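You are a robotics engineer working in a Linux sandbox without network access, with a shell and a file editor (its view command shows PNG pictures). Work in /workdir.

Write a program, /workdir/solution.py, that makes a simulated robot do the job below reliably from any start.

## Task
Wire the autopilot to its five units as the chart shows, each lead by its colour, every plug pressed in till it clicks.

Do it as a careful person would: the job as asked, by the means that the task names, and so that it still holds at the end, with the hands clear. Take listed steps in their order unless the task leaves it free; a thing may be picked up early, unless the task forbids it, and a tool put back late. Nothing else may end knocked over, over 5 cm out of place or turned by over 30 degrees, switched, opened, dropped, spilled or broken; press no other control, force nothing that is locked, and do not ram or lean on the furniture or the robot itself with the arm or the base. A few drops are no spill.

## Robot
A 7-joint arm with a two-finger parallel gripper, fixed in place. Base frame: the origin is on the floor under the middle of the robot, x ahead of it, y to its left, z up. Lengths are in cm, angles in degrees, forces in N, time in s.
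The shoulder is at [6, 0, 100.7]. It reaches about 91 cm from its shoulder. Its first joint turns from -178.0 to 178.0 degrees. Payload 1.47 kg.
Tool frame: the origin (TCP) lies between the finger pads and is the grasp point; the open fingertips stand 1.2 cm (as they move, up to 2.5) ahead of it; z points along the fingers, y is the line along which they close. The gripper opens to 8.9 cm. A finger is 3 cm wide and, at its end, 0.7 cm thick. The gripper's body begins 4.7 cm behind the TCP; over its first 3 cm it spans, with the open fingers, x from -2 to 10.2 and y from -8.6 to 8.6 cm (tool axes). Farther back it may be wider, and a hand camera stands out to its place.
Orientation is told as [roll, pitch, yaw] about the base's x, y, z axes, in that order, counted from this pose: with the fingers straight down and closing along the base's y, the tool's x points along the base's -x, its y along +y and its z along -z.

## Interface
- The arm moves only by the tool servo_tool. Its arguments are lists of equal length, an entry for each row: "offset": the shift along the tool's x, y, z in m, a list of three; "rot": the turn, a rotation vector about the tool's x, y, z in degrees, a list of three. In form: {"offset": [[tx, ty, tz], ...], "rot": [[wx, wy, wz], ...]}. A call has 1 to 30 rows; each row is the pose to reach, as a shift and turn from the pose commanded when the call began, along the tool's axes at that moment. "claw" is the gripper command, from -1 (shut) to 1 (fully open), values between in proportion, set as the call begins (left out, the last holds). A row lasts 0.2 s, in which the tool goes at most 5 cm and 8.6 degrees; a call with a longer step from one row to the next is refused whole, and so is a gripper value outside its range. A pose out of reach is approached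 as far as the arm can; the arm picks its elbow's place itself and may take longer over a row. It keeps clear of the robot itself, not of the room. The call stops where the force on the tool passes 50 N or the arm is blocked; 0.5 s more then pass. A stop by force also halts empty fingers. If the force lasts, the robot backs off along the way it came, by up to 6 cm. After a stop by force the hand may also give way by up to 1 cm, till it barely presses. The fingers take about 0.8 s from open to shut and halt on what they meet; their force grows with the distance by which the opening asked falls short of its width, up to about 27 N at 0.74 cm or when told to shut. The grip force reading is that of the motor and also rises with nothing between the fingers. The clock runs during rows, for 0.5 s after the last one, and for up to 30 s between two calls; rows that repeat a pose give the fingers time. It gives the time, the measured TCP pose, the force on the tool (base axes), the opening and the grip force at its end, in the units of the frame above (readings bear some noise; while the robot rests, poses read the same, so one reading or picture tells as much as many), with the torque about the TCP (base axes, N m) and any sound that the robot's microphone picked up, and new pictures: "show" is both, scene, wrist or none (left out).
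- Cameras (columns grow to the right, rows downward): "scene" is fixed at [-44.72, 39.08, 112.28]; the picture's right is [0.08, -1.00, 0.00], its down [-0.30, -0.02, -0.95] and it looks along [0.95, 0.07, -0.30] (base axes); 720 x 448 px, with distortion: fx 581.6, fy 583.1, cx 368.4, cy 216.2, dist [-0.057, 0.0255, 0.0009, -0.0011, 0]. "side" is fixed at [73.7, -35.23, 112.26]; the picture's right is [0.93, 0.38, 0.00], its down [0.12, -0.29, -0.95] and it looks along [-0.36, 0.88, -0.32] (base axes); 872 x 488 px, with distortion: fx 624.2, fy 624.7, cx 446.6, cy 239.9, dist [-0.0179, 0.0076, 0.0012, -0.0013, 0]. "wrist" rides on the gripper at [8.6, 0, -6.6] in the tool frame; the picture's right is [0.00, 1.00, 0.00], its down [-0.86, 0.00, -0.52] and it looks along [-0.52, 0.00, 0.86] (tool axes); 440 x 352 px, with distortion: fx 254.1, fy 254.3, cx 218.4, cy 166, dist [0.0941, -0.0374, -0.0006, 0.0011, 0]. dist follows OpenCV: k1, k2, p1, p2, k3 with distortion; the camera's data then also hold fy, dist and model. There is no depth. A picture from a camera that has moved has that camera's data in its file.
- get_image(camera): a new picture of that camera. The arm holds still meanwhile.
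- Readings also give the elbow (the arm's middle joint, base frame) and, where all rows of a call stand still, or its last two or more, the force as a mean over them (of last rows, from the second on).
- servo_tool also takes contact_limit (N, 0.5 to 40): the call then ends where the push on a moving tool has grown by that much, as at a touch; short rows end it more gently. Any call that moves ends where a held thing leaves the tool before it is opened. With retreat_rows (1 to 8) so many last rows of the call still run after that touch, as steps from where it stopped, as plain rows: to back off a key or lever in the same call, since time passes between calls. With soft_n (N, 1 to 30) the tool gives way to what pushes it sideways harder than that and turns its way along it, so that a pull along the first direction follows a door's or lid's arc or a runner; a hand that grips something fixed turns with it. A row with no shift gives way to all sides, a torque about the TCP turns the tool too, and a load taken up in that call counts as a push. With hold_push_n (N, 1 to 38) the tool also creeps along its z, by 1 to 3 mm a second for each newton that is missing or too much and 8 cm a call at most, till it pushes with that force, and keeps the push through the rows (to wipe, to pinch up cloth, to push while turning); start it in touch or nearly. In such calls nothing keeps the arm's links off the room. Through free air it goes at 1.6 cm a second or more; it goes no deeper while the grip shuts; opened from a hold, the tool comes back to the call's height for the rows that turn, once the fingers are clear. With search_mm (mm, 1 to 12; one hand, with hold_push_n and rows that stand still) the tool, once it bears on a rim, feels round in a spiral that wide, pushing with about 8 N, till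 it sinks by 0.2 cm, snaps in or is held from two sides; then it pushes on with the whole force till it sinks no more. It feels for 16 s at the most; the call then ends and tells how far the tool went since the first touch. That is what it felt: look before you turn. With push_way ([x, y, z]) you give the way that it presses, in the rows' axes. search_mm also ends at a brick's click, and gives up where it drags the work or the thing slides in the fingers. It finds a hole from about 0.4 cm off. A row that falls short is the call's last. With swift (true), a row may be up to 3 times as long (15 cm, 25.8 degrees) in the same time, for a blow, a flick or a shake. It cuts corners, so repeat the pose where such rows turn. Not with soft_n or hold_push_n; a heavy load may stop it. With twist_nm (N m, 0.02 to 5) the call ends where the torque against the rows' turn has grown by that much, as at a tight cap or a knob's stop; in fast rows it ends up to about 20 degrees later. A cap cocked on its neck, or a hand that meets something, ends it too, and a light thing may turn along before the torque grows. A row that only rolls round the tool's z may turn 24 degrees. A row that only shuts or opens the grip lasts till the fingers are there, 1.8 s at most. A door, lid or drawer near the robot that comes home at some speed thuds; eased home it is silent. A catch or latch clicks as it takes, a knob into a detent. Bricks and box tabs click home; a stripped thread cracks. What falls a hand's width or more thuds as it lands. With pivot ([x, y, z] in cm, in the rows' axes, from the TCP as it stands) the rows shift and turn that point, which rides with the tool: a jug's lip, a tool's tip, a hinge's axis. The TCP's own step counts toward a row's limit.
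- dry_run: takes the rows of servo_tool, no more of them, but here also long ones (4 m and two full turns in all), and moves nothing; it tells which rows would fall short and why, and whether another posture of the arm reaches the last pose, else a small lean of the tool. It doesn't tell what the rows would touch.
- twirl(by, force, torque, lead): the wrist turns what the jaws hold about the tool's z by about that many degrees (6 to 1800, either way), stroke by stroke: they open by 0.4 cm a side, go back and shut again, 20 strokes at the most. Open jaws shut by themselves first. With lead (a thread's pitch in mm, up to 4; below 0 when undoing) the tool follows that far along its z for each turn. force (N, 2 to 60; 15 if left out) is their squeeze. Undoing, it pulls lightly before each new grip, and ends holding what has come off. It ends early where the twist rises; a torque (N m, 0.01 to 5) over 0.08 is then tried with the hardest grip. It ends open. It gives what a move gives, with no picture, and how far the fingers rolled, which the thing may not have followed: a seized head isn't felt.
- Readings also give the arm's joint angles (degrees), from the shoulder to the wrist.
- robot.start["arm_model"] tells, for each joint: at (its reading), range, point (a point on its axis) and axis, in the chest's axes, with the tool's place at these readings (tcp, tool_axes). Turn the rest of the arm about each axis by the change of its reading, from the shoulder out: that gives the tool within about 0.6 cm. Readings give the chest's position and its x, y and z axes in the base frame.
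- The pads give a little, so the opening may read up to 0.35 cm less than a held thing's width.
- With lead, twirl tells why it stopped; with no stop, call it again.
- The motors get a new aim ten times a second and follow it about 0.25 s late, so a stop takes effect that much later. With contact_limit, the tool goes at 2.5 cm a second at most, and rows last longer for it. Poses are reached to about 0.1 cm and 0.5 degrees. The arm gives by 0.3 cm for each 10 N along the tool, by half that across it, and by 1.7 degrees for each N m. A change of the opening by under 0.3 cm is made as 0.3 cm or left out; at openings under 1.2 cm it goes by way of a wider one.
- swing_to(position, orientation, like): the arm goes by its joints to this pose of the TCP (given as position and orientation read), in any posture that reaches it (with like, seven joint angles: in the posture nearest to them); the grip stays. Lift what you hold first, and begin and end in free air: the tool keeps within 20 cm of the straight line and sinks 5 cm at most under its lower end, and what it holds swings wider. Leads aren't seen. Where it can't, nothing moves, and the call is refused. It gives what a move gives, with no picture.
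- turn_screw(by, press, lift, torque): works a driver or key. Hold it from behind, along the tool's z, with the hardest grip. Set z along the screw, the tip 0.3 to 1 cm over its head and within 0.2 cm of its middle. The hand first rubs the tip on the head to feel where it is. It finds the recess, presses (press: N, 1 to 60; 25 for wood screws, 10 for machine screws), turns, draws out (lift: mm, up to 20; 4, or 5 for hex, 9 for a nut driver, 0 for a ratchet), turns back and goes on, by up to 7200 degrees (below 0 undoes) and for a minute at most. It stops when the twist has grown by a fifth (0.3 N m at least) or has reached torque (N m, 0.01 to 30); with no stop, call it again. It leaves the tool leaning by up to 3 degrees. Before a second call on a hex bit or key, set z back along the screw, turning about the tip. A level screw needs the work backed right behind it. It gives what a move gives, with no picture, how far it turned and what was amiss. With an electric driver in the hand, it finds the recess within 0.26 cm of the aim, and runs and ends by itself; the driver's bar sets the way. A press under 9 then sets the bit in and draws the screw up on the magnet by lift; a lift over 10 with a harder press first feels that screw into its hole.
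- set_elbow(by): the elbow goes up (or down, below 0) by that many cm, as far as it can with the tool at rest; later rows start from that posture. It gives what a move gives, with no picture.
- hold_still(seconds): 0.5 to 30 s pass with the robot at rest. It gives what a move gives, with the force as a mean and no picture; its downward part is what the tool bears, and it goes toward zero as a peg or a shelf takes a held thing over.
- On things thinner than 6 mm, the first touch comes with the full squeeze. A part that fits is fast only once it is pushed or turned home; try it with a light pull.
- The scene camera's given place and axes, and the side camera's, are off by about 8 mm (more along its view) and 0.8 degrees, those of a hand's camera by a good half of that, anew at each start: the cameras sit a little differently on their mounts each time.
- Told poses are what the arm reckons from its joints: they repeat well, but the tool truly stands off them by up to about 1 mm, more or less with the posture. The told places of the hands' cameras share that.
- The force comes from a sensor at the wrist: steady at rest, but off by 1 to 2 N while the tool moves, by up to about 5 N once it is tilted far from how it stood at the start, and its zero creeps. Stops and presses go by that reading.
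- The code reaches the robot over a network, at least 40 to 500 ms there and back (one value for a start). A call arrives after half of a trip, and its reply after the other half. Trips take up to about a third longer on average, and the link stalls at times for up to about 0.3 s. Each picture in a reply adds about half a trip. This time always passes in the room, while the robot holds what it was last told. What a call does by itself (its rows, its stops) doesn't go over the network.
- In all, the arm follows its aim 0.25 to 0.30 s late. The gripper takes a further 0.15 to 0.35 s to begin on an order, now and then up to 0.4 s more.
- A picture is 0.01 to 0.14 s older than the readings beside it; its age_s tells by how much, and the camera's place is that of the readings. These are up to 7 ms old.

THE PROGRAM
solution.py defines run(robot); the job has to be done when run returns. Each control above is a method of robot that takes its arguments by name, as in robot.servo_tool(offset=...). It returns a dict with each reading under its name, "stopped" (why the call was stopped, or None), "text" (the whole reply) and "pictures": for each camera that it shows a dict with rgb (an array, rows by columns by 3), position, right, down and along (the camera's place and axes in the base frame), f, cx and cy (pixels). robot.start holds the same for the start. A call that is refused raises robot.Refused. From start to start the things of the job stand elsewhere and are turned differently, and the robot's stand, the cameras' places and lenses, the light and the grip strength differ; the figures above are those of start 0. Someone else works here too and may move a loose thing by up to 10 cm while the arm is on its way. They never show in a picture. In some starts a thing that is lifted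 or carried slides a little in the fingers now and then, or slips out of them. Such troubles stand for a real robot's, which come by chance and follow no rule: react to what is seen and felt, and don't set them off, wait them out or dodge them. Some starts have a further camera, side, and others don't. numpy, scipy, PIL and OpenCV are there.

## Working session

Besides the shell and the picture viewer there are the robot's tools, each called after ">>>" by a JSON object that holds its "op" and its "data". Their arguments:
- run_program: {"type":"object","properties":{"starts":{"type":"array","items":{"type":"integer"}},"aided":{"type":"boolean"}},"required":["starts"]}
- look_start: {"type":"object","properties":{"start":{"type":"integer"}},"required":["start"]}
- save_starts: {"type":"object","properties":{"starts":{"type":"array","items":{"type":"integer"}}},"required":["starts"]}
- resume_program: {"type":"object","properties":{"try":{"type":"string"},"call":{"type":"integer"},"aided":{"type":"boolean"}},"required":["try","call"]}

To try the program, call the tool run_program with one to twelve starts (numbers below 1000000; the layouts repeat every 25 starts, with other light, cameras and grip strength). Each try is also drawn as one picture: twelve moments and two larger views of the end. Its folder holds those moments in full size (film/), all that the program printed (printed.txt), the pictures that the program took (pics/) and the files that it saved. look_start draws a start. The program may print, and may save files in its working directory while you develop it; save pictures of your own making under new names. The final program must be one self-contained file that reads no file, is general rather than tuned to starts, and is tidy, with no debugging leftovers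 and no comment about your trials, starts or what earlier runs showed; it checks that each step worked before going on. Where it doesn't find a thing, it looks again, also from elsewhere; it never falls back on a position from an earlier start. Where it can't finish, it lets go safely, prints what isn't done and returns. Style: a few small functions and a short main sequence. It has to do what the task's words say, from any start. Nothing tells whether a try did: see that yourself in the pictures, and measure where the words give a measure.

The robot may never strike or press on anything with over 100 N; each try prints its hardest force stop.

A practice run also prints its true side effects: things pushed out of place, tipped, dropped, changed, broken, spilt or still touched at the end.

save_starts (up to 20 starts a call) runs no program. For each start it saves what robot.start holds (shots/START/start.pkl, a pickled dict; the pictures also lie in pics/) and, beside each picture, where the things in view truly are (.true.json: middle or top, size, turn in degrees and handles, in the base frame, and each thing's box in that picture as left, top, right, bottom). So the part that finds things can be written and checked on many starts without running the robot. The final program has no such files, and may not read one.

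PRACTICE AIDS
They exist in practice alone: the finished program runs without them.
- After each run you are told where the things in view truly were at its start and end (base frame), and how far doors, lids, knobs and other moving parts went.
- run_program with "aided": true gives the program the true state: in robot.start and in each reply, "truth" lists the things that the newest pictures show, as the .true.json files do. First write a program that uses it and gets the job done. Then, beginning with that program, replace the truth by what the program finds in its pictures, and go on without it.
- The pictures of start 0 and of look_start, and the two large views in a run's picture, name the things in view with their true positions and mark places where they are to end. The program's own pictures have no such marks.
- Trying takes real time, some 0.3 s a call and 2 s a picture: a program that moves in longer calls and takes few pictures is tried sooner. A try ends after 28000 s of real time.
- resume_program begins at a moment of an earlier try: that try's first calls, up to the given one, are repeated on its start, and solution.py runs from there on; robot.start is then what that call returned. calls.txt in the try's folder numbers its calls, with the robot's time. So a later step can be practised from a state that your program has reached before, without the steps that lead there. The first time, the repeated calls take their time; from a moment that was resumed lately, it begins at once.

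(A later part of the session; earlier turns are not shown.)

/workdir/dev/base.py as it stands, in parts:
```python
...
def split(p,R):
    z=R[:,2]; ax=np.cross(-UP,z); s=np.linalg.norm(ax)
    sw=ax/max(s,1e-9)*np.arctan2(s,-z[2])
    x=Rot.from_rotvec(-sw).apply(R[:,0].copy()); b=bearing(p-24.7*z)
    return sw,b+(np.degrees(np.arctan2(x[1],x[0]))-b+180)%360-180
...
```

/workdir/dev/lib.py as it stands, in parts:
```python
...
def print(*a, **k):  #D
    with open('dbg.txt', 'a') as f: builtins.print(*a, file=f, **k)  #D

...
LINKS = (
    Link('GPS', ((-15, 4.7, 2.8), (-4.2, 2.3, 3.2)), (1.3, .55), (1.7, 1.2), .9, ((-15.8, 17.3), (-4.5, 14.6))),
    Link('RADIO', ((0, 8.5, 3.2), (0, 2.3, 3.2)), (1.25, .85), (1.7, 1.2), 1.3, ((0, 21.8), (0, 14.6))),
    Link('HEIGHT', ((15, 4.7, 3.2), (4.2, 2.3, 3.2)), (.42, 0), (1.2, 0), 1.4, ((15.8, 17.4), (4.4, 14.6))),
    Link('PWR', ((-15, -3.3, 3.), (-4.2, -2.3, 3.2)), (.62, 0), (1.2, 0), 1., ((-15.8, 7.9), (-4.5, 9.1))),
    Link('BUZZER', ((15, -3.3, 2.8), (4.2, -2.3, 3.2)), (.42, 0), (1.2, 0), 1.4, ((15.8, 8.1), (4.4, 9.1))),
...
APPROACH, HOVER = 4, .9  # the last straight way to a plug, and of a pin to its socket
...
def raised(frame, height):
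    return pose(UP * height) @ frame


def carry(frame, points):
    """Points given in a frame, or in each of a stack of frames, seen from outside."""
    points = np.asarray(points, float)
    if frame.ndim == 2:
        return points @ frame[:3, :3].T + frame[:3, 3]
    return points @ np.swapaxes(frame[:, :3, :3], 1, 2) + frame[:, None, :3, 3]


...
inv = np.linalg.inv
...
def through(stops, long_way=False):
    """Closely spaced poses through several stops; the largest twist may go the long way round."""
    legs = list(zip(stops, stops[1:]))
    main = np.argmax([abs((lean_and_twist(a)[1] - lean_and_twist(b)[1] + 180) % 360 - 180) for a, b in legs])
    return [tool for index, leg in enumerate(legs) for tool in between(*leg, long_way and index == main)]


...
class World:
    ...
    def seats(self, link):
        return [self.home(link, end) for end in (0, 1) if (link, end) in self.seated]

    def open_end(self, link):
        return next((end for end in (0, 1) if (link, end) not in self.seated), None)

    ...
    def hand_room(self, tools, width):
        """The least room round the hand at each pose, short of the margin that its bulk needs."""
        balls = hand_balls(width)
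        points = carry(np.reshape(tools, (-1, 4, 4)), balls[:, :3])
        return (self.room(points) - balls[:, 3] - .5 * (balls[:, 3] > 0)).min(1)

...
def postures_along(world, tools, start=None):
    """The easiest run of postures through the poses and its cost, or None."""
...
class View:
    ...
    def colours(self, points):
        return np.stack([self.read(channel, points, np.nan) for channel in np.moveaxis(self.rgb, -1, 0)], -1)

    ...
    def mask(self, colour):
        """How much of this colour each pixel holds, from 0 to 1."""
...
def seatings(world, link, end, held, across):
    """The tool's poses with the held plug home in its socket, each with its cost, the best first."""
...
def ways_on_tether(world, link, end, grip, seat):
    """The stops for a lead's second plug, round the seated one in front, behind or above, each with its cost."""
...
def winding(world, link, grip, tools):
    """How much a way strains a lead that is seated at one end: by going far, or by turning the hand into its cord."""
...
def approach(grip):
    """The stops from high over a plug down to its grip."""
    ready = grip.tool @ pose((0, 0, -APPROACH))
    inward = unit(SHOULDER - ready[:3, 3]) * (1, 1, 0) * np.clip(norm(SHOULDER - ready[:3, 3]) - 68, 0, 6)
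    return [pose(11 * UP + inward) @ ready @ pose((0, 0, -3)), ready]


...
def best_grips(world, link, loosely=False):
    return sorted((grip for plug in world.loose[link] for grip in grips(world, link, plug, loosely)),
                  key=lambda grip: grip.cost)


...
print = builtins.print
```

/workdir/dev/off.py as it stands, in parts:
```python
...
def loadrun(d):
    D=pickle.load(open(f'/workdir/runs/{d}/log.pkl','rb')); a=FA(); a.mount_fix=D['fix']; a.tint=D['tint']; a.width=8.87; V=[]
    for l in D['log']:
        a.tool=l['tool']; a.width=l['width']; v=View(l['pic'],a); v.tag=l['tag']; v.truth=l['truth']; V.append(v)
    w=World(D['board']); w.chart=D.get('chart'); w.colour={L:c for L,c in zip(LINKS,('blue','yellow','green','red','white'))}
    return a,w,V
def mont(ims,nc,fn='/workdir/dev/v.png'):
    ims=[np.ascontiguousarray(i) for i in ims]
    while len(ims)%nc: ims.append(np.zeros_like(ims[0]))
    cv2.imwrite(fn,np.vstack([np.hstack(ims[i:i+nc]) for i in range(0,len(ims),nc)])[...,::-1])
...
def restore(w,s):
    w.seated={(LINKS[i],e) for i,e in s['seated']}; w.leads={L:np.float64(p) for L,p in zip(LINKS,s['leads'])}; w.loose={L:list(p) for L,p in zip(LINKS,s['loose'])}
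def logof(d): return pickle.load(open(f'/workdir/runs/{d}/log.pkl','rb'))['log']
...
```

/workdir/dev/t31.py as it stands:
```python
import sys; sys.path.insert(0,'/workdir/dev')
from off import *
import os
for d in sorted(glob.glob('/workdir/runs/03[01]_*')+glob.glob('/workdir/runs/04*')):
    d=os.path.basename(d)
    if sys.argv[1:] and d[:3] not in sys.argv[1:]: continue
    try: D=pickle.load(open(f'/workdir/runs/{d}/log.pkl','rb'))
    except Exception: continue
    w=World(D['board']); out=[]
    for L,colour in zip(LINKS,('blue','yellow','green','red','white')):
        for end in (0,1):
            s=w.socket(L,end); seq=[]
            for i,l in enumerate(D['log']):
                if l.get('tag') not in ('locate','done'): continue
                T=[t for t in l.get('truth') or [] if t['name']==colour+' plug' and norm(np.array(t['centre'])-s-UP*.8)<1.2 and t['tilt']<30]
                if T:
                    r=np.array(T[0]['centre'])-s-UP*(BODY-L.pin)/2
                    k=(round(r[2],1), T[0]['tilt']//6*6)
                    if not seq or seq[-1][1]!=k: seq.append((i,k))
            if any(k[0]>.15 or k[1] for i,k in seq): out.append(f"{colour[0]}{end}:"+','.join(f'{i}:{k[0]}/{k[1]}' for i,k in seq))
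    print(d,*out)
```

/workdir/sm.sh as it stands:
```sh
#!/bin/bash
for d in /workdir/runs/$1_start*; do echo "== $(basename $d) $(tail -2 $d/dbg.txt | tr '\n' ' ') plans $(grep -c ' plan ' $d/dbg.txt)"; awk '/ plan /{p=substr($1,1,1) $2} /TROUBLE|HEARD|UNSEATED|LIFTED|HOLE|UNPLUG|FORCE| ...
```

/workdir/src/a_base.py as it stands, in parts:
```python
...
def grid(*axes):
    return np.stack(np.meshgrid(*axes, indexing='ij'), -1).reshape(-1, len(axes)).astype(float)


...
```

>>> {"op": "run_program", "data": {"starts": [226,228,229,238,239,240,241,242,244,245,246,249], "aided": true}}

```text
start 226: the program ran to its end; ended at 1411 s after 692 calls; force stops 0; side effects: none; picture: runs/046_start226/film.png
truly, at the start (base frame, cm): red lead middle [4.5, 57.8, 73.3]; red plug middle [10.7, 51.2, 73.6], turned -123.0 degrees; red plug middle [13.1, 54.9, 73.6], turned -123.0 degrees; blue lead middle [14.9, 62.9, 73.3]; blue plug middle [19.6, 55.2, 73.6], turned -134.0 degrees; blue plug middle [22.7, 58.4, 73.6], turned -134.0 degrees; yellow lead middle [18.9, 70.5, 73.3]; yellow plug middle [23.5, 62.5, 73.6], turned -136.0 degrees; yellow plug middle [26.7, 65.6, 73.6], turned -136.0 degrees; green lead middle [66.5, 18.0, 73.3]; green plug middle [58.1, 21.8, 73.6], turned 52.0 degrees; green plug middle [60.8, 25.3, 73.6], turned 52.0 degrees; white lead middle [59.8, 11.8, 73.3]; white plug middle [51.1, 14.7, 73.6], turned 58.0 degrees; white plug middle [53.4, 18.5, 73.6], turned 58.0 degrees
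truly, at the end (base frame, cm): red lead middle [28.8, 44.2, 80.7]; red plug middle [30.3, 39.1, 77.0], turned 96.0 degrees; red plug middle [22.0, 46.0, 76.8], turned 92.0 degrees; blue lead middle [33.2, 48.4, 82.8]; blue plug middle [33.6, 42.3, 77.1], turned 135.0 degrees; blue plug middle [27.7, 51.7, 76.7], turned 135.0 degrees; yellow lead middle [40.4, 45.1, 79.7]; yellow plug middle [40.9, 43.7, 76.9], turned 135.0 degrees; yellow plug middle [36.5, 39.4, 76.9], turned 135.0 degrees; green lead middle [45.6, 36.4, 81.3]; green plug middle [39.5, 36.4, 76.8], turned -143.0 degrees; green plug middle [48.9, 30.5, 76.8], turned -161.0 degrees; white lead middle [40.2, 31.4, 78.7]; white plug middle [36.3, 33.2, 76.8], turned -171.0 degrees; white plug middle [43.2, 24.8, 76.4], turned -160.0 degrees; wiring chart middle [50.7, 58.9, 87.5], turned -39.0 degrees

start 228: the program ran to its end; ended at 1218 s after 639 calls; force stops 0; side effects: none; picture: runs/046_start228/film.png
truly, at the start (base frame, cm): red lead middle [5.0, 53.4, 73.3]; red plug middle [10.0, 45.9, 73.6], turned -132.0 degrees; red plug middle [12.9, 49.2, 73.6], turned -132.0 degrees; blue lead middle [15.1, 55.9, 73.3]; blue plug middle [19.5, 48.0, 73.6], turned -137.0 degrees; blue plug middle [22.6, 51.0, 73.6], turned -138.0 degrees; yellow lead middle [17.2, 63.0, 73.3]; yellow plug middle [23.9, 56.8, 73.6], turned -120.0 degrees; yellow plug middle [25.8, 60.0, 73.6], turned -121.0 degrees; green lead middle [66.0, 15.6, 73.3]; green plug middle [57.4, 19.0, 73.6], turned 55.0 degrees; green plug middle [60.0, 22.6, 73.6], turned 55.0 degrees; white lead middle [61.5, 10.1, 73.3]; white plug middle [52.3, 11.0, 73.6], turned 71.0 degrees; white plug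 middle [53.7, 15.2, 73.6], turned 71.0 degrees; wiring chart middle [54.4, 47.0, 87.5], turned -46.0 degrees
truly, at the end (base frame, cm): red lead middle [27.7, 38.7, 81.4]; red plug middle [30.3, 32.0, 77.0], turned 88.0 degrees; red plug middle [22.0, 39.0, 76.8], turned 71.0 degrees; blue lead middle [32.8, 40.9, 83.0]; blue plug middle [33.6, 35.3, 77.1], turned 135.0 degrees; blue plug middle [27.6, 44.6, 76.7], turned 135.0 degrees; yellow lead middle [42.5, 35.1, 83.2]; yellow plug middle [40.9, 36.7, 76.9], turned 135.0 degrees; yellow plug middle [36.5, 32.3, 76.9], turned 135.0 degrees; green lead middle [45.4, 29.7, 82.0]; green plug middle [39.5, 29.3, 76.8], turned -128.0 degrees; green plug middle [48.9, 23.4, 76.8], turned 168.0 degrees; white lead middle [41.9, 24.5, 81.2]; white plug middle [36.3, 26.1, 76.8], turned 96.0 degrees; white plug middle [43.2, 17.7, 76.4], turned 162.0 degrees; wiring chart middle [54.4, 47.0, 87.5], turned -46.0 degrees

start 229: the program ran to its end; ended at 9231 s after 4510 calls; force stops 0; side effects: none; picture: runs/046_start229/film.png
truly, at the start (base frame, cm): red lead middle [14.3, 49.3, 73.3]; red plug middle [19.4, 41.9, 73.6], turned -132.0 degrees; red plug middle [22.3, 45.2, 73.6], turned -132.0 degrees; blue lead middle [19.1, 58.6, 73.3]; blue plug middle [23.3, 50.7, 73.6], turned -138.0 degrees; blue plug middle [26.6, 53.6, 73.6], turned -138.0 degrees; yellow lead middle [31.8, 66.9, 73.3]; yellow plug middle [34.2, 58.0, 73.6], turned -151.0 degrees; yellow plug middle [38.0, 60.2, 73.6], turned -151.0 degrees; green lead middle [73.9, 16.2, 73.3]; green plug middle [64.7, 16.8, 73.6], turned 73.0 degrees; green plug middle [66.0, 21.0, 73.6], turned 73.0 degrees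; white lead middle [65.4, 7.1, 73.3]; white plug middle [56.8, 10.4, 73.6], turned 55.0 degrees; white plug middle [59.3, 14.1, 73.6], turned 55.0 degrees; wiring chart middle [64.1, 39.0, 87.5], turned -48.0 degrees
truly, at the end (base frame, cm): red lead middle [33.2, 32.9, 78.6]; red plug middle [37.4, 32.0, 77.0], turned 84.0 degrees; red plug middle [29.0, 39.0, 76.8], turned 70.0 degrees; blue lead middle [40.3, 42.4, 81.2]; blue plug middle [40.7, 35.3, 77.1], turned 135.0 degrees; blue plug middle [34.7, 44.6, 76.7], turned 133.0 degrees; yellow lead middle [49.7, 35.5, 81.9]; yellow plug middle [48.0, 36.7, 76.9], turned 135.0 degrees; yellow plug middle [43.6, 32.3, 76.9], turned 135.0 degrees; green lead middle [63.8, 15.8, 74.4]; green plug middle [63.2, 12.4, 73.6], turned -104.0 degrees; green plug middle [60.9, 10.0, 73.6], turned -71.0 degrees; white lead middle [47.7, 21.8, 78.6]; white plug middle [50.3, 17.8, 76.4], turned -66.0 degrees; white plug middle [43.3, 26.1, 76.8], turned 98.0 degrees; wiring chart middle [64.1, 39.0, 87.5], turned -48.0 degrees

start 238: the program ran to its end; ended at 1952 s after 1050 calls; force stops 0; side effects: none; picture: runs/046_start238/film.png
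truly, at the start (base frame, cm): red lead middle [8.0, 38.8, 73.3]; red plug middle [14.2, 32.2, 73.6], turned -123.0 degrees; red plug middle [16.6, 35.9, 73.6], turned -123.0 degrees; blue lead middle [16.3, 45.4, 73.3]; blue plug middle [22.1, 38.5, 73.6], turned -126.0 degrees; blue plug middle [24.6, 42.1, 73.6], turned -126.0 degrees; yellow lead middle [21.1, 54.3, 73.3]; yellow plug middle [26.4, 46.8, 73.6], turned -130.0 degrees; yellow plug middle [29.3, 50.2, 73.6], turned -130.0 degrees; green lead middle [67.4, -1.3, 73.3]; green plug middle [58.8, 2.0, 73.6], turned 56.0 degrees; green plug middle [61.3, 5.6, 73.6], turned 56.0 degrees; white lead middle [57.8, -5.6, 73.3]; white plug middle [50.2, -0.3, 73.6], turned 42.0 degrees; white plug middle [53.5, 2.6, 73.6], turned 42.0 degrees; wiring chart middle [56.3, 37.2, 87.5], turned -51.0 degrees
truly, at the end (base frame, cm): red lead middle [29.9, 27.4, 81.0]; red plug middle [33.9, 21.4, 77.0], turned 37.0 degrees; red plug middle [25.5, 28.4, 76.8], turned 80.0 degrees; blue lead middle [35.0, 29.2, 78.1]; blue plug middle [37.2, 24.7, 77.1], turned 136.0 degrees; blue plug middle [31.2, 34.0, 76.7], turned 135.0 degrees; yellow lead middle [45.9, 23.9, 83.0]; yellow plug middle [44.5, 26.1, 76.9], turned 135.0 degrees; yellow plug middle [40.2, 21.7, 76.9], turned -45.0 degrees; green lead middle [49.2, 18.5, 82.0]; green plug middle [43.1, 18.7, 76.8], turned -127.0 degrees; green plug middle [52.4, 12.8, 76.8], turned 151.0 degrees; white lead middle [44.0, 13.9, 79.0]; white plug middle [39.8, 15.5, 76.8], turned -172.0 degrees; white plug middle [46.7, 7.1, 76.4], turned -177.0 degrees; wiring chart middle [56.3, 37.2, 87.5], turned -51.0 degrees

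start 239: the program ran to its end; ended at 1305 s after 731 calls; force stops 0; side effects: none; picture: runs/046_start239/film.png
truly, at the start (base frame, cm): red lead middle [11.1, 46.5, 73.3]; red plug middle [15.3, 38.5, 73.6], turned -138.0 degrees; red plug middle [18.6, 41.5, 73.6], turned -138.0 degrees; blue lead middle [16.4, 55.7, 73.3]; blue plug middle [20.3, 47.6, 73.6], turned -140.0 degrees; blue plug middle [23.7, 50.4, 73.6], turned -140.0 degrees; yellow lead middle [23.1, 64.5, 73.3]; yellow plug middle [26.8, 56.1, 73.6], turned -142.0 degrees; yellow plug middle [30.2, 58.9, 73.6], turned -142.0 degrees; green lead middle [67.4, 9.1, 73.3]; green plug middle [58.6, 11.9, 73.6], turned 59.0 degrees; green plug middle [60.9, 15.7, 73.6], turned 59.0 degrees; white lead middle [59.1, 0.7, 73.3]; white plug middle [50.7, 4.6, 73.6], turned 51.0 degrees; white plug middle [53.5, 8.1, 73.6], turned 51.0 degrees
truly, at the end (base frame, cm): red lead middle [32.1, 30.3, 79.5]; red plug middle [33.9, 28.4, 77.1], turned 174.0 degrees; red plug middle [25.5, 35.4, 76.8], turned -17.0 degrees; blue lead middle [36.8, 37.9, 82.7]; blue plug middle [37.1, 31.7, 77.1], turned 135.0 degrees; blue plug middle [31.2, 41.1, 76.7], turned 135.0 degrees; yellow lead middle [45.4, 31.1, 83.1]; yellow plug middle [44.5, 33.1, 76.9], turned 135.0 degrees; yellow plug middle [40.1, 28.7, 76.9], turned -45.0 degrees; green lead middle [49.3, 25.5, 81.8]; green plug middle [43.1, 25.8, 76.8], turned -111.0 degrees; green plug middle [52.4, 19.9, 76.8], turned 147.0 degrees; white lead middle [44.5, 21.0, 79.6]; white plug middle [39.8, 22.5, 76.8], turned -156.0 degrees; white plug middle [46.7, 14.2, 76.4], turned -176.0 degrees; wiring chart middle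 [55.2, 41.4, 87.5], turned -46.0 degrees

start 240: the program ran to its end; ended at 1398 s after 694 calls; force stops 0; side effects: none; picture: runs/046_start240/film.png
truly, at the start (base frame, cm): red lead middle [25.1, 52.1, 73.3]; red plug middle [26.2, 43.2, 73.6], turned -159.0 degrees; red plug middle [30.3, 44.7, 73.6], turned -159.0 degrees; blue lead middle [28.1, 58.4, 73.3]; blue plug middle [31.8, 50.2, 73.6], turned -141.0 degrees; blue plug middle [35.2, 53.0, 73.6], turned -141.0 degrees; yellow lead middle [40.8, 67.0, 73.3]; yellow plug middle [45.4, 59.1, 73.6], turned -135.0 degrees; yellow plug middle [48.6, 62.2, 73.6], turned -135.0 degrees; green lead middle [80.8, 9.0, 73.3]; green plug middle [73.6, 14.8, 73.6], turned 38.0 degrees; green plug middle [77.1, 17.5, 73.6], turned 38.0 degrees; white lead middle [66.9, -0.4, 73.3]; white plug middle [61.3, 6.9, 73.6], turned 24.0 degrees; white plug middle [65.4, 8.7, 73.6], turned 24.0 degrees; wiring chart middle [69.6, 39.3, 87.5], turned -46.0 degrees
truly, at the end (base frame, cm): red lead middle [42.6, 38.0, 82.7]; red plug middle [44.5, 32.0, 77.0], turned 171.0 degrees; red plug middle [36.1, 38.9, 76.8], turned -150.0 degrees; blue lead middle [48.1, 40.9, 80.9]; blue plug middle [47.7, 35.3, 77.1], turned 135.0 degrees; blue plug middle [41.8, 44.6, 76.6], turned 135.0 degrees; yellow lead middle [57.0, 34.7, 82.4]; yellow plug middle [55.1, 36.7, 76.9], turned 135.0 degrees; yellow plug middle [50.7, 32.3, 76.9], turned 134.0 degrees; green lead middle [59.8, 28.0, 83.5]; green plug middle [53.7, 29.3, 76.8], turned -173.0 degrees; green plug middle [63.0, 23.4, 76.8], turned 141.0 degrees; white lead middle [56.2, 24.3, 81.4]; white plug middle [50.4, 26.1,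 76.8], turned -168.0 degrees; white plug middle [57.3, 17.8, 76.4], turned 150.0 degrees; wiring chart middle [69.6, 39.3, 87.5], turned -46.0 degrees

start 241: the program ran to its end; ended at 2694 s after 1423 calls; force stops 1, the hardest at 50 N; side effects: none; picture: runs/046_start241/film.png
truly, at the start (base frame, cm): red lead middle [20.6, 45.8, 73.3]; red plug middle [24.3, 37.6, 73.6], turned -142.0 degrees; red plug middle [27.8, 40.3, 73.6], turned -142.0 degrees; blue lead middle [26.1, 51.8, 73.3]; blue plug middle [30.9, 44.2, 73.6], turned -133.0 degrees; blue plug middle [33.9, 47.4, 73.6], turned -133.0 degrees; yellow lead middle [42.4, 55.1, 73.3]; yellow plug middle [48.1, 47.9, 73.6], turned -127.0 degrees; yellow plug middle [50.8, 51.4, 73.6], turned -127.0 degrees; green lead middle [79.7, 6.3, 73.3]; green plug middle [70.7, 8.2, 73.6], turned 65.0 degrees; green plug middle [72.6, 12.1, 73.6], turned 65.0 degrees; white lead middle [70.1, -4.2, 73.3]; white plug middle [62.4, 0.8, 73.6], turned 44.0 degrees; white plug middle [65.6, 3.8, 73.6], turned 44.0 degrees; wiring chart middle [73.1, 38.5, 87.5], turned -44.0 degrees
truly, at the end (base frame, cm): red lead middle [42.6, 27.1, 79.5]; red plug middle [44.4, 24.9, 77.2], turned 128.0 degrees; red plug middle [36.1, 31.9, 76.8], turned 73.0 degrees; blue lead middle [48.0, 33.9, 80.5]; blue plug middle [47.7, 28.2, 77.1], turned 135.0 degrees; blue plug middle [41.8, 37.5, 76.7], turned 135.0 degrees; yellow lead middle [55.9, 28.3, 84.0]; yellow plug middle [55.1, 29.6, 76.9], turned 135.0 degrees; yellow plug middle [50.7, 25.2, 76.9], turned 135.0 degrees; green lead middle [59.8, 17.6, 81.7]; green plug middle [53.7, 22.3, 76.8], turned -158.0 degrees;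 green plug middle [63.0, 16.3, 76.8], turned -146.0 degrees; white lead middle [54.1, 16.1, 79.0]; white plug middle [50.4, 19.0, 76.9], turned 152.0 degrees; white plug middle [57.3, 10.7, 76.4], turned 151.0 degrees; wiring chart middle [73.1, 38.5, 87.5], turned -44.0 degrees

start 242: the program ran to its end; ended at 1469 s after 829 calls; force stops 0; side effects: none; picture: runs/046_start242/film.png
truly, at the start (base frame, cm): red lead middle [16.8, 48.1, 73.3]; red plug middle [22.1, 40.9, 73.6], turned -130.0 degrees; red plug middle [25.0, 44.2, 73.6], turned -130.0 degrees; blue lead middle [25.0, 52.7, 73.3]; blue plug middle [29.4, 44.9, 73.6], turned -136.0 degrees; blue plug middle [32.6, 47.9, 73.6], turned -136.0 degrees; yellow lead middle [27.8, 58.9, 73.3]; yellow plug middle [34.3, 52.4, 73.6], turned -123.0 degrees; yellow plug middle [36.4, 56.0, 73.6], turned -118.0 degrees; green lead middle [78.9, 12.2, 73.3]; green plug middle [69.7, 12.1, 73.6], turned 77.0 degrees; green plug middle [70.7, 16.4, 73.6], turned 77.0 degrees; white lead middle [66.0, 1.9, 73.3]; white plug middle [57.9, 6.4, 73.6], turned 47.0 degrees; white plug middle [60.9, 9.6, 73.6], turned 47.0 degrees
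truly, at the end (base frame, cm): red lead middle [38.5, 33.2, 77.9]; red plug middle [40.9, 28.5, 77.0], turned 154.0 degrees; red plug middle [32.6, 35.5, 76.9], turned 71.0 degrees; blue lead middle [40.9, 35.6, 78.2]; blue plug middle [44.2, 31.8, 77.1], turned 135.0 degrees; blue plug middle [38.3, 41.1, 76.7], turned 134.0 degrees; yellow lead middle [49.2, 33.7, 83.2]; yellow plug middle [51.5, 33.2, 76.9], turned 135.0 degrees; yellow plug middle [47.2, 28.8, 76.9], turned -45.0 degrees; green lead middle [55.5, 25.2, 83.4]; green plug middle [50.1, 25.8, 76.8], turned -39.0 degrees; green plug middle [59.5, 19.9, 76.8], turned 129.0 degrees; white lead middle [52.6, 20.8, 81.0]; white plug middle [46.9, 22.5, 76.8], turned -173.0 degrees; white plug middle [53.8, 14.2, 76.4], turned 177.0 degrees; wiring chart middle [66.8, 39.0, 87.5], turned -42.0 degrees

start 244: the program ran to its end; ended at 2473 s after 1223 calls; force stops 0; side effects: none; picture: runs/046_start244/film.png
truly, at the start (base frame, cm): red lead middle [18.3, 54.1, 73.3]; red plug middle [23.7, 46.8, 73.6], turned -130.0 degrees; red plug middle [26.5, 50.2, 73.6], turned -130.0 degrees; blue lead middle [28.6, 55.9, 73.3]; blue plug middle [33.4, 48.3, 73.6], turned -133.0 degrees; blue plug middle [36.5, 51.5, 73.6], turned -133.0 degrees; yellow lead middle [38.3, 62.2, 73.3]; yellow plug middle [45.8, 56.8, 73.6], turned -112.0 degrees; yellow plug middle [47.4, 60.8, 73.6], turned -112.0 degrees; green lead middle [82.0, 14.1, 73.3]; green plug middle [72.8, 14.3, 73.6], turned 75.0 degrees; green plug middle [73.9, 18.5, 73.6], turned 75.0 degrees; white lead middle [76.1, 3.0, 73.3]; white plug middle [67.3, 5.6, 73.6], turned 60.0 degrees; white plug middle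 [69.5, 9.4, 73.6], turned 60.0 degrees
truly, at the end (base frame, cm): red lead middle [42.9, 37.3, 80.7]; red plug middle [44.5, 32.0, 77.0], turned 158.0 degrees; red plug middle [36.1, 39.0, 76.8], turned 59.0 degrees; blue lead middle [47.7, 41.3, 82.1]; blue plug middle [47.7, 35.2, 77.1], turned 135.0 degrees; blue plug middle [41.8, 44.6, 76.6], turned 135.0 degrees; yellow lead middle [54.8, 36.0, 84.7]; yellow plug middle [55.1, 36.7, 76.9], turned 135.0 degrees; yellow plug middle [50.7, 32.3, 76.9], turned 136.0 degrees; green lead middle [59.4, 29.3, 80.9]; green plug middle [53.7, 29.3, 76.8], turned -48.0 degrees; green plug middle [63.0, 23.4, 76.8], turned 150.0 degrees; white lead middle [53.1, 20.1, 78.8]; white plug middle [57.3, 17.7, 76.4], turned 146.0 degrees; white plug middle [50.4, 26.1, 76.8], turned 85.0 degrees; wiring chart middle [73.7, 42.6, 87.5], turned -51.0 degrees

start 245: the program ran to its end; ended at 1558 s after 733 calls; force stops 0; side effects: none; picture: runs/046_start245/film.png
truly, at the start (base frame, cm): red lead middle [12.4, 59.3, 73.3]; red plug middle [16.5, 51.3, 73.6], turned -139.0 degrees; red plug middle [19.8, 54.2, 73.6], turned -139.0 degrees; blue lead middle [21.7, 63.4, 73.3]; blue plug middle [26.3, 55.6, 73.6], turned -135.0 degrees; blue plug middle [29.4, 58.7, 73.6], turned -135.0 degrees; yellow lead middle [24.2, 71.0, 73.3]; yellow plug middle [30.3, 64.1, 73.6], turned -124.0 degrees; yellow plug middle [32.8, 67.8, 73.6], turned -124.0 degrees; green lead middle [74.2, 22.5, 73.3]; green plug middle [65.2, 24.6, 73.6], turned 63.0 degrees; green plug middle [67.2, 28.5, 73.6], turned 63.0 degrees; white lead middle [62.9, 13.2, 73.3]; white plug middle [55.6, 18.8, 73.6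], turned 39.0 degrees; white plug middle [59.1, 21.6, 73.6], turned 39.0 degrees; wiring chart middle [56.0, 59.0, 87.5], turned -45.0 degrees
truly, at the end (base frame, cm): red lead middle [35.7, 44.2, 80.7]; red plug middle [37.4, 39.1, 77.0], turned 173.0 degrees; red plug middle [29.1, 46.0, 76.8], turned 57.0 degrees; blue lead middle [40.3, 48.4, 82.8]; blue plug middle [40.6, 42.3, 77.1], turned 135.0 degrees; blue plug middle [34.7, 51.7, 76.7], turned 134.0 degrees; yellow lead middle [49.2, 41.5, 82.2]; yellow plug middle [48.0, 43.8, 76.9], turned 135.0 degrees; yellow plug middle [43.6, 39.4, 76.9], turned -44.0 degrees; green lead middle [52.5, 36.4, 81.5]; green plug middle [55.9, 30.5, 76.8], turned 161.0 degrees; green plug middle [46.6, 36.4, 76.8], turned 22.0 degrees; white lead middle [48.8, 31.7, 80.7]; white plug middle [43.3, 33.2, 76.8], turned 173.0 degrees; white plug middle [50.3, 24.8, 76.4], turned 159.0 degrees; wiring chart middle [56.0, 59.0, 87.5], turned -45.0 degrees

start 246: the program ran to its end; ended at 3122 s after 1719 calls; force stops 0; side effects: none; picture: runs/046_start246/film.png
truly, at the start (base frame, cm): red lead middle [15.1, 41.5, 73.3]; red plug middle [20.8, 34.5, 73.6], turned -127.0 degrees; red plug middle [23.4, 38.0, 73.6], turned -127.0 degrees; blue lead middle [20.6, 50.1, 73.3]; blue plug middle [25.2, 42.4, 73.6], turned -135.0 degrees; blue plug middle [28.3, 45.5, 73.6], turned -135.0 degrees; yellow lead middle [37.7, 56.3, 73.3]; yellow plug middle [42.6, 48.5, 73.6], turned -133.0 degrees; yellow plug middle [45.7, 51.7, 73.6], turned -133.0 degrees; green lead middle [73.0, 0.8, 73.3]; green plug middle [64.8, 5.0, 73.6], turned 49.0 degrees; green plug middle [67.7, 8.4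, 73.6], turned 49.0 degrees; white lead middle [67.7, -2.8, 73.3]; white plug middle [59.0, 0.0, 73.6], turned 58.0 degrees; white plug middle [61.3, 3.8, 73.6], turned 58.0 degrees; wiring chart middle [67.5, 29.5, 87.5], turned -46.0 degrees
truly, at the end (base frame, cm): red lead middle [34.7, 32.0, 81.3]; red plug middle [37.4, 25.0, 77.0], turned 173.0 degrees; red plug middle [29.1, 31.9, 76.8], turned 74.0 degrees; blue lead middle [38.3, 33.1, 78.1]; blue plug middle [40.6, 28.2, 77.1], turned 135.0 degrees; blue plug middle [34.7, 37.5, 76.7], turned 134.0 degrees; yellow lead middle [46.7, 31.5, 81.4]; yellow plug middle [43.6, 25.3, 76.8], turned 135.0 degrees; yellow plug middle [48.0, 29.7, 76.9], turned 135.0 degrees; green lead middle [53.2, 20.9, 79.0]; green plug middle [46.6, 22.3, 76.8], turned -135.0 degrees; green plug middle [55.9, 16.3, 76.8], turned -173.0 degrees; white lead middle [45.9, 14.8, 79.0]; white plug middle [43.3, 19.0, 76.8], turned -99.0 degrees; white plug middle [50.3, 10.7, 76.4], turned -65.0 degrees; wiring chart middle [67.5, 29.5, 87.5], turned -46.0 degrees
solution.py:1505: RuntimeWarning: invalid value encountered in arcsin
  return f"c{p.cost:.0f} g{g.cost:.0f} a{np.degrees(np.arcsin(g.held[2,2])):.0f}{'B' if g.held[0,2]>0 else 'A'} b{g.bend:.0f} w{g.across} at{loc(g.plug[:3,3])} y{np.degrees(np.arctan2(*(inv(w.board)@g.plug)[1::-1,2])):.0f} dip{-np.degrees(np.arcsin(g.plug[2,2])):.0f} roll{np.degrees(np.arcsin(g.plug[2,1])):.0f}" + (f" rest{loc(p.rest)} y{np.degrees(np.arctan2(*(inv(w.board)@p.stops[-1]@g.held)[1::-1,2])):.0f}" if p.rest is not None else '')  #D

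start 249: the program ran to its end; ended at 1944 s after 978 calls; force stops 0; side effects: none; picture: runs/046_start249/film.png
truly, at the start (base frame, cm): red lead middle [10.6, 44.5, 73.3]; red plug middle [13.4, 35.9, 73.6], turned -148.0 degrees; red plug middle [17.1, 38.2, 73.6], turned -148.0 degrees; blue lead middle [13.7, 50.0, 73.3]; blue plug middle [18.1, 42.2, 73.6], turned -136.0 degrees; blue plug middle [21.3, 45.2, 73.6], turned -136.0 degrees; yellow lead middle [21.2, 60.4, 73.3]; yellow plug middle [23.9, 51.6, 73.6], turned -149.0 degrees; yellow plug middle [27.6, 53.8, 73.6], turned -149.0 degrees; green lead middle [64.5, -0.2, 73.4]; green plug middle [58.2, 6.9, 73.6], turned 30.0 degrees; green plug middle [62.1, 8.3, 73.6], turned 32.0 degrees; white lead middle [61.1, -3.2, 73.3]; white plug middle [52.7, -1.5, 73.6], turned 64.0 degrees; white plug middle [53.6, 3.1, 73.6], turned 57.0 degrees; wiring chart middle [53.5, 39.1, 87.5], turned -35.0 degrees
truly, at the end (base frame, cm): red lead middle [28.8, 28.9, 79.6]; red plug middle [30.4, 24.9, 77.0], turned 173.0 degrees; red plug middle [22.0, 31.9, 76.8], turned 57.0 degrees; blue lead middle [33.8, 34.4, 81.1]; blue plug middle [33.6, 28.2, 77.1], turned 133.0 degrees; blue plug middle [27.6, 37.5, 76.7], turned 135.0 degrees; yellow lead middle [42.9, 27.9, 81.2]; yellow plug middle [40.9, 29.6, 76.9], turned 136.0 degrees; yellow plug middle [36.6, 25.2, 76.9], turned 135.0 degrees; green lead middle [45.0, 22.6, 82.3]; green plug middle [39.5, 22.3, 76.8], turned -171.0 degrees; green plug middle [48.8, 16.3, 76.8], turned 164.0 degrees; white lead middle [43.4, 16.3, 81.2]; white plug middle [36.3, 19.0, 76.8], turned -172.0 degrees; white plug middle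 [43.2, 10.7, 76.4], turned 152.0 degrees; wiring chart middle [53.5, 39.1, 87.5], turned -35.0 degrees
```

```bash
cd /workdir; ./sm.sh 046; cd dev && python3 t31.py 046 | cut -c1-200; grep -n " plan \|TROUBLE\|UNPLUG\|UNSEAT\|LIFT\|put \|HEARD" ../runs/046_start229/dbg.txt | cut -c1-175 | head -70
```

```text
== 046_start226 All five leads are wired. t 1410.5  plans 11

== 046_start228 All five leads are wired. t 1218.0  plans 10
g1:HOLE x1;w1:HOLE x1;
== 046_start229 Not wired: HEIGHT t 9230.8  plans 93
b0:HEARD pop x2;b0:HOLE x2;b1:UNPLUG x2;g0:HEARD pop x3;g0:HEARD thud x2;g0:HOLE x7;g0:arm was stopped: the x2;g0:grip missed the plug x8;g0:is in the way x5;g0:jammed x2;g0:plug did not click x6;g0:plug is not where x1;g1:UNPLUG x3;g1:grip missed the plug x1;w0:HEARD pop x2;w0:HEARD thud x4;w0:HOLE x1;w0:arm was stopped: the x4;w0:plug is not where x1;w1:HOLE x3;w1:UNPLUG x2;y0:HEARD pop x3;y0:UNPLUG x2;y0:loose plug was found x4;y1:UNPLUG x1;y1:loose plug was found x1;y1:plug is out of x1;
== 046_start238 All five leads are wired. t 1951.2  plans 13
b1:jammed x1;y1:jammed x1;y1:plug did not click x2;y1:refused x3;
== 046_start239 All five leads are wired. t 1304.7  plans 12
r0:HEARD thud x1;r0:arm was stopped: the x1;r0:plug did not click x1;r1:refused x2;
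== 046_start240 All five leads are wired. t 1397.4  plans 12

== 046_start241 All five leads are wired. t 2694.0  plans 22
g0:FORCE x1;g0:grip missed the plug x2;g0:is in the way x6;g1:rise x4;w1:refused x1;y1:plug did not click x1;
== 046_start242 All five leads are wired. t 1469.0  plans 13
b1:rise x3;r1:plug did not click x1;w1:LIFTED x1;w1:UNPLUG x1;y1:HEARD pop x1;
== 046_start244 All five leads are wired. t 2472.8  plans 18
b1:arm was stopped: the x1;g0:HEARD thud x1;g0:arm was stopped: the x1;g1:plug did not click x1;w0:HEARD pop x1;w1:HEARD pop x1;w1:LIFTED x2;w1:UNPLUG x2;w1:plug did not click x1;
== 046_start245 All five leads are wired. t 1557.1  plans 13
g1:arm was stopped: the x1;w0:arm was stopped: the x1;
== 046_start246 All five leads are wired. t 3121.3  plans 31
g0:HEARD pop x1;w0:HEARD pop x1;w0:HEARD pop, x1;w0:UNPLUG x1;w0:grip missed the plug x2;w0:is in the way x2;w0:plug is not where x2;w1:HEARD pop x1;w1:HOLE x3;w1:LIFTED x1;w1:UNSEATED w0 x1;w1:UNSEATED y0 x1;w1:UNSEATED y1 x1;w1:is in the way x1;w1:plug did not click x1;w1:plug is not where x5;w1:refused x1;w1:rise x3;y0:HEARD thud x1;y0:arm was stopped: the x1;y1:UNPLUG x1;
== 046_start249 All five leads are wired. t 1943.4  plans 19
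b0:HEARD pop x1;b1:HOLE x1;b1:UNPLUG x1;b1:refused x4;w0:HOLE x1;
046_start226
046_start228
046_start229 w0:359:-0.0/0,558:0.1/0,570:0.2/0,588:-0.0/0
046_start238
046_start239
046_start240
046_start241 r1:190:0.2/0
046_start242 y1:28:-0.0/0,42:0.2/6,118:-0.0/0
046_start244 w0:109:-0.0/0,137:0.7/0,164:-0.0/0 w1:116:0.2/0,144:-0.0/0
046_start245
046_start246
046_start249
2:yellow 0 plan none move c5 g2 a0B b-1 w1.7 at[-24  14] y-15 dip-0 roll0 rest[-22  16] y65 t 87.4 n 18
5:   put c5 g2 a-0B b-1 w1.7 at[-24  14] y-15 dip0 roll0 rest[-22  16] y65
6:yellow 0 plan c26 g5 a55B b-1 w1.7 at[-22  16] y63 dip-0 roll-0 rest[ 0 -1] y146 move none t 167.7 n 24
13:yellow 1 plan none move none t 287.7 n 31
14:  TROUBLE the plug is out of reach t 287.7
15:  TROUBLE no loose plug was found t 576.6
16:  UNPLUG yellow 0
17:yellow 0 plan c17 g0 a55B b-0 w1.7 at[0 8] y0 dip90 roll0 rest[ 0 -1] y106 move none t 576.6 n 59
20:   HEARD pop 623.2
24:  TROUBLE no loose plug was found t 890.6
25:  TROUBLE no loose plug was found t 1127.0
26:  UNPLUG yellow 0
27:yellow 0 plan c17 g0 a55B b-0 w1.7 at[0 8] y0 dip90 roll0 rest[ 0 -1] y106 move none t 1127.0 n 117
30:   HEARD pop 1176.3
34:  TROUBLE no loose plug was found t 1435.0
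35:  TROUBLE no loose plug was found t 1672.0
36:  UNPLUG yellow 0
37:yellow 0 plan c13 g0 a35A b1 w1.2 at[0 8] y0 dip90 roll0 rest[ 0 -1] y61 move none t 1672.0 n 175
40:   HEARD pop 1714.6
44:yellow 1 plan c39 g19 a14A b1 w1.7 at[3 3] y-83 dip-0 roll0 move none t 1779.4 n 181
52:blue 0 plan c22 g13 a35A b1 w1.7 at[-26   5] y-4 dip0 roll0 rest[-31  14] y-36 move none t 1875.0 n 188
59:blue 1 plan none move c10 g9 a0B b-0 w1.7 at[-33  14] y170 dip-0 roll0 rest[-31  14] y150 t 1978.2 n 195
62:   put c10 g9 a-0B b-0 w1.7 at[-34  14] y170 dip0 roll-0 rest[-31  14] y150
64:blue 1 plan none move c11 g9 a20B b-0 w1.7 at[-32  14] y172 dip-0 roll0 rest[-31  14] y150 t 2050.0 n 201
67:   put c10 g9 a20B b-0 w1.7 at[-32  14] y171 dip0 roll0 rest[-31  14] y150
69:blue 1 plan none move c8 g7 a0B b0 w1.7 at[-31  14] y173 dip0 roll-0 rest[-31  14] y150 t 2116.3 n 207
72:   put c8 g7 a0B b0 w1.7 at[-31  14] y173 dip0 roll-0 rest[-31  14] y150
74:blue 1 plan none move c10 g8 a40B b-0 w1.7 at[-31  14] y172 dip0 roll-0 rest[-31  14] y150 t 2178.9 n 213
77:   put c10 g8 a40B b-0 w1.7 at[-31  14] y171 dip0 roll-0 rest[-31  14] y150
79:blue 1 plan none move c17 g15 a20B b-1 w1.7 at[-32  14] y172 dip0 roll-0 rest[-31  14] y150 t 2244.4 n 219
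82:   put c17 g15 a20B b-1 w1.7 at[-32  14] y172 dip0 roll-0 rest[-31  14] y150
84:blue 1 plan none move c18 g17 a20B b-0 w1.7 at[-32  14] y172 dip-0 roll0 rest[-31  14] y150 t 2313.2 n 225
87:   put c18 g17 a20B b-0 w1.7 at[-32  14] y171 dip0 roll0 rest[-31  14] y150
89:  UNPLUG blue 0
90:blue 0 plan c7 g0 a60B b-0 w1.7 at[-15   5] y0 dip90 roll0 rest[-31  14] y-81 move none t 2366.0 n 227
93:   HEARD pop 2389.2
97:blue 1 plan none move c4 g3 a0A b0 w1.7 at[-33  12] y175 dip0 roll-0 rest[-31  14] y150 t 2454.3 n 233
100:   put c4 g3 a0A b0 w1.7 at[-33  12] y175 dip-0 roll-0 rest[-31  14] y150
102:blue 1 plan none move c10 g9 a20A b1 w1.7 at[-31  14] y169 dip-0 roll0 rest[-31  14] y150 t 2517.9 n 239
105:   put c10 g9 a20A b1 w1.7 at[-31  14] y169 dip-0 roll0 rest[-31  14] y150
107:blue 1 plan none move c13 g12 a-0B b-0 w1.7 at[-31  14] y169 dip-0 roll0 rest[-31  14] y150 t 2585.3 n 245
110:   put c13 g12 a0B b-0 w1.7 at[-31  14] y169 dip0 roll0 rest[-31  14] y150
112:blue 1 plan none move c15 g13 a40B b0 w1.7 at[-32  14] y169 dip-0 roll0 rest[-31  14] y150 t 2652.5 n 251
115:   put c14 g13 a40B b0 w1.7 at[-32  14] y169 dip0 roll0 rest[-31  14] y150
117:blue 1 plan none move c17 g15 a20A b0 w1.7 at[-31  14] y170 dip0 roll-0 rest[-31  14] y150 t 2718.2 n 257
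120:   put c17 g15 a20A b0 w1.7 at[-31  14] y170 dip0 roll-0 rest[-31  14] y150
122:blue 1 plan none move c11 g7 a-20A b0 w1.7 at[-32  14] y171 dip-0 roll-0 rest[-34   5] y180 t 2787.6 n 263
125:   put c10 g7 a-20A b0 w1.7 at[-32  14] y171 dip-0 roll-0 rest[-34   5] y180
127:  UNPLUG blue 0
128:green 0 plan c15 g0 a14A b1 w1.2 at[25  6] y-152 dip-0 roll-0 rest[33 -2] y-65 move none t 2843.0 n 265
135:green 1 plan c36 g10 a35A b-0 w1.2 at[28  1] y-22 dip16 roll0 move none t 2940.2 n 272
138:  TROUBLE the grip missed the plug t 2963.4
139:green 1 plan none move c13 g6 a-20B b1 w1.2 at[28 -2] y-59 dip-0 roll0 rest[24  6] y10 t 2996.6 n 278
142:   put c12 g6 a-20B b1 w1.2 at[28 -2] y-59 dip-0 roll0 rest[24  6] y10
144:green 1 plan none move c4 g1 a-0B b-0 w1.2 at[24  6] y-4 dip0 roll0 rest[31  7] y10 t 3070.4 n 284
147:   put c3 g1 a0B b-0 w1.2 at[24  6] y-4 dip0 roll0 rest[31  7] y10
149:green 1 plan none move c3 g0 a0B b-1 w1.2 at[31  7] y9 dip0 roll0 rest[31  7] y10 t 3146.1 n 290
152:   put c2 g0 a0B b-1 w1.2 at[31  7] y10 dip0 roll0 rest[31  7] y10
154:green 1 plan none move c7 g4 a20B b-1 w1.2 at[31  7] y9 dip-0 roll0 rest[31  7] y10 t 3221.4 n 296
157:   put c7 g4 a20B b-1 w1.2 at[31  7] y10 dip-0 roll0 rest[31  7] y10
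159:green 1 plan none move c10 g4 a-20B b-1 w1.2 at[31  7] y9 dip-0 roll0 rest[31  7] y10 t 3296.6 n 302
162:   put c9 g4 a-20B b-1 w1.2 at[31  7] y9 dip-0 roll0 rest[31  7] y10
164:  UNPLUG green 0
165:green 0 plan c6 g0 a19A b0 w1.2 at[15  5] y0 dip90 roll0 rest[31  7] y-89 move none t 3363.5 n 304
168:   HEARD pop 3417.8
172:green 1 plan none move c3 g0 a0A b-1 w1.2 at[32  6] y5 dip-0 roll0 rest[31  7] y10 t 3479.3 n 310
175:   put c2 g0 a-0A b-1 w1.2 at[32  6] y5 dip-0 roll0 rest[31  7] y10
177:green 1 plan none move c5 g2 a20B b-1 w1.2 at[31  7] y9 dip-0 roll0 rest[31  7] y10 t 3546.6 n 316
180:   put c5 g2 a20B b-1 w1.2 at[31  7] y9 dip-0 roll0 rest[31  7] y10
182:green 1 plan none move c6 g4 a0B b-1 w1.2 at[31  7] y9 dip-0 roll0 rest[31  7] y10 t 3619.2 n 322
```

```bash
cd /workdir/dev && cat > t40.py <<'E'
import sys; sys.path.insert(0,'/workdir/dev')
from off import *
import lib
d=sys.argv[1]; arm,w,V=loadrun(d); G=logof(d)
print('board',w.board[:3,3],w.front,'chart',carry(inv(w.board),w.chart[:3,3]))
for a in sys.argv[2:]:
    n,li=map(int,a.split(':')); L=LINKS[li]; restore(w,G[n-1]['state']); end=w.open_end(L)
    gs=best_grips(w,L); print(a,'grips',len(gs),'lead pts',[len(w.leads[l]) for l in LINKS])
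    for g in gs:
        S=seatings(w,L,end,g.held,g.across)
        out=f"  g{g.cost:.0f} a{np.degrees(np.arcsin(g.held[2,2])):.0f}{'B' if g.held[0,2]>0 else 'A'} w{g.across} seats {[round(c) for c,_ in S[:3]]}"
        for c,seat in S[:1]:
            if w.seats(L):
              for cost,stops,rest in ways_on_tether(w,L,end,g,seat):
                stops=stops+[raised(seat,HOVER+L.pin)]
                for lw in (False,True):
                    wd=winding(w,L,g,through([g.tool]+stops,lw)); tools=through(approach(g)+[g.tool]+stops,lw)
                    r=postures_along(w,tools) if wd<40 else None
                    out+=f" | {cost:.0f} wind{wd:.0f} room{w.hand_room(np.array(tools),g.across).min():.1f} run{r[1] if r else -1:.0f}"
        print(out)
E
python3 t40.py 046_start229 290:2 201:0 31:1
```

```text
board [42.04 30.67 73.01] -135.03291783176527 chart [ 9.3  14.51  0.  ]
290:2 grips 1 lead pts [84, 21184, 619, 168, 934]
  g0 a14A w1.2 seats []
201:0 grips 9 lead pts [1064, 13865, 293, 309, 511]
  g8 a14A w1.7 seats []
  g9 a19A w1.7 seats []
  g11 a23A w1.7 seats []
  g12 a60B w1.7 seats []
  g12 a55B w1.7 seats []
  g12 a45B w1.7 seats []
  g12 a50B w1.7 seats []
  g12 a28A w1.7 seats []
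  g13 a35A w1.7 seats []
31:1 grips 0 lead pts [1573, 11929, 646, 168, 869]
```

```bash
cd /workdir/dev && python3 sv.py 046_start229:59 2>&1 | tail -3; cat sv.py
```

```text
# usage: sv.py RUN:n ... -> the last 4 survey pictures before log entry n, and the drawn state
import sys; sys.path.insert(0,'/workdir/dev')
from off import *
rows=[]
for a in sys.argv[1:]:
    d,n=a.split(':'); n=int(n)
    arm,w,V=loadrun(d); L=logof(d)
    rows+= [V[i].rgb for i in range(n-4,n)]
mont(rows,4)
```

```bash
cd /workdir/dev && python3 - <<'E'
import sys; sys.path.insert(0,'/workdir/dev')
from off import *
d='046_start229'; arm,w,V=loadrun(d); G=logof(d); print(arm.tint)
ims=[V[i].rgb for i in (27,28,29)]+[np.repeat(V[i].mask('yellow')[...,None]*255,3,2).astype(np.uint8) for i in (27,28,29)]
mont(ims,3)
for d in sorted(glob.glob('/workdir/runs/04[56]_*')):
    d=d.split('/')[-1]; arm,w,V=loadrun(d); G=logof(d)
    P=carry(w.board,grid((-5,-3,3,5),(-3.6,0,3.8),[3.2])); c=np.nanmedian(np.vstack([v.colours(P) for v in V[1:9]]),0); l=c/arm.tint
    n=np.max([[len(x) for x in g['state']['leads']] for g in G if 'state' in g],0)
    print(d,arm.tint,c,(l/l.sum()).round(3).tolist(),n)
E
```

```text
[147.62 126.92 103.06]
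045_start200 [152.27 148.8  129.81] [168.5  106.85  46.48] [0.5070000290870667, 0.32899999618530273, 0.164000004529953] [1278 1555  979 1115 1677]
045_start202 [124.08 117.78 104.92] [147.12  89.88  42.27] [0.5040000081062317, 0.32499998807907104, 0.17100000381469727] [1085 1217  780  945 1278]
045_start205 [131.25 120.82 102.82] [161.52  95.69  44.54] [0.5009999871253967, 0.3230000138282776, 0.17599999904632568] [1021 1589  796  628 1474]
045_start206 [146.62 140.85 128.32] [171.14 109.74  54.22] [0.49300000071525574, 0.32899999618530273, 0.17800000309944153] [ 956 1137  732  710 1300]
045_start207 [153.94 146.62 122.06] [170.96 108.95  48.97] [0.49300000071525574, 0.33000001311302185, 0.17800000309944153] [1289 1198  977  784 3381]
045_start208 [159.04 154.07 128.61] [181.   114.34  52.8 ] [0.4970000088214874, 0.3240000009536743, 0.17900000512599945] [1074 2344  651  602  861]
045_start209 [176.52 163.04 140.29] [195.01 118.77  55.61] [0.4950000047683716, 0.3269999921321869, 0.17800000309944153] [1108 1142  713  860 1002]
045_start210 [116.68 115.93 100.75] [142.16  90.06  41.69] [0.5059999823570251, 0.32199999690055847, 0.1720000058412552] [1269 1171  971  732 1272]
045_start211 [128.96 123.13 101.81] [142.1   87.77  35.09] [0.5099999904632568, 0.33000001311302185, 0.1599999964237213] [ 897 1058  746  795 2033]
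045_start212 [129.78 124.1  106.2 ] [151.73  94.24  42.22] [0.503000020980835, 0.32600000500679016, 0.17100000381469727] [1116 1018  791  733  763]
045_start218 [142.93 138.64 124.57] [172.14 113.04  55.65] [0.4880000054836273, 0.3310000002384186, 0.1809999942779541] [1019 1604  921  809 1246]
045_start223 [150.61 152.6  134.83] [171.21 114.98  52.91] [0.49799999594688416, 0.33000001311302185, 0.1720000058412552] [ 977 1173  902  733 1457]
046_start226 [152.35 141.05 118.44] [173.34 104.83  45.71] [0.5019999742507935, 0.328000009059906, 0.17000000178813934] [1054 1057  536  679  788]
046_start228 [156.34 146.96 121.34] [172.48 107.67  48.86] [0.49300000071525574, 0.3269999921321869, 0.18000000715255737] [1046 1743  770 1029 1053]
046_start229 [147.62 126.92 103.06] [158.58  93.61  37.32] [0.49399998784065247, 0.33899998664855957, 0.16699999570846558] [ 1651 27186  2296   654 11762]
046_start238 [134.58 122.59 101.84] [159.96  95.18  42.37] [0.49900001287460327, 0.32600000500679016, 0.17499999701976776] [1137 1138  777  741 2720]
046_start239 [140.67 133.24 117.24] [169.49 106.71  50.08] [0.4950000047683716, 0.32899999618530273, 0.17599999904632568] [1010 2843  877  997 1241]
046_start240 [119.67 111.45  92.07] [145.03  86.46  37.63] [0.5059999823570251, 0.3240000009536743, 0.17100000381469727] [ 1121 11033  1031  1009  1319]
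046_start241 [138.   131.93 110.83] [162.89 102.91  44.7 ] [0.49900001287460327, 0.33000001311302185, 0.17100000381469727] [ 924 1073 1269 1139 1310]
046_start242 [183.78 174.06 145.07] [211.18 134.41  60.84] [0.4909999966621399, 0.33000001311302185, 0.17900000512599945] [ 914 1072  784  606 1225]
046_start244 [122.8  115.42  97.36] [151.38  91.78  39.47] [0.5070000290870667, 0.3269999921321869, 0.16699999570846558] [1224 1120 1104  874 2792]
046_start245 [144.89 132.77 109.39] [168.99 101.35  45.  ] [0.49799999594688416, 0.32600000500679016, 0.17599999904632568] [1103 1370  782  848 1104]
046_start246 [118.41 115.87 104.55] [140.13  88.    41.71] [0.5049999952316284, 0.3240000009536743, 0.17000000178813934] [1195 1124  844 1191 1559]
046_start249 [133.44 129.   114.42] [161.05 100.9   48.57] [0.5, 0.3240000009536743, 0.17599999904632568] [1104 4013  840  625 1427]
```

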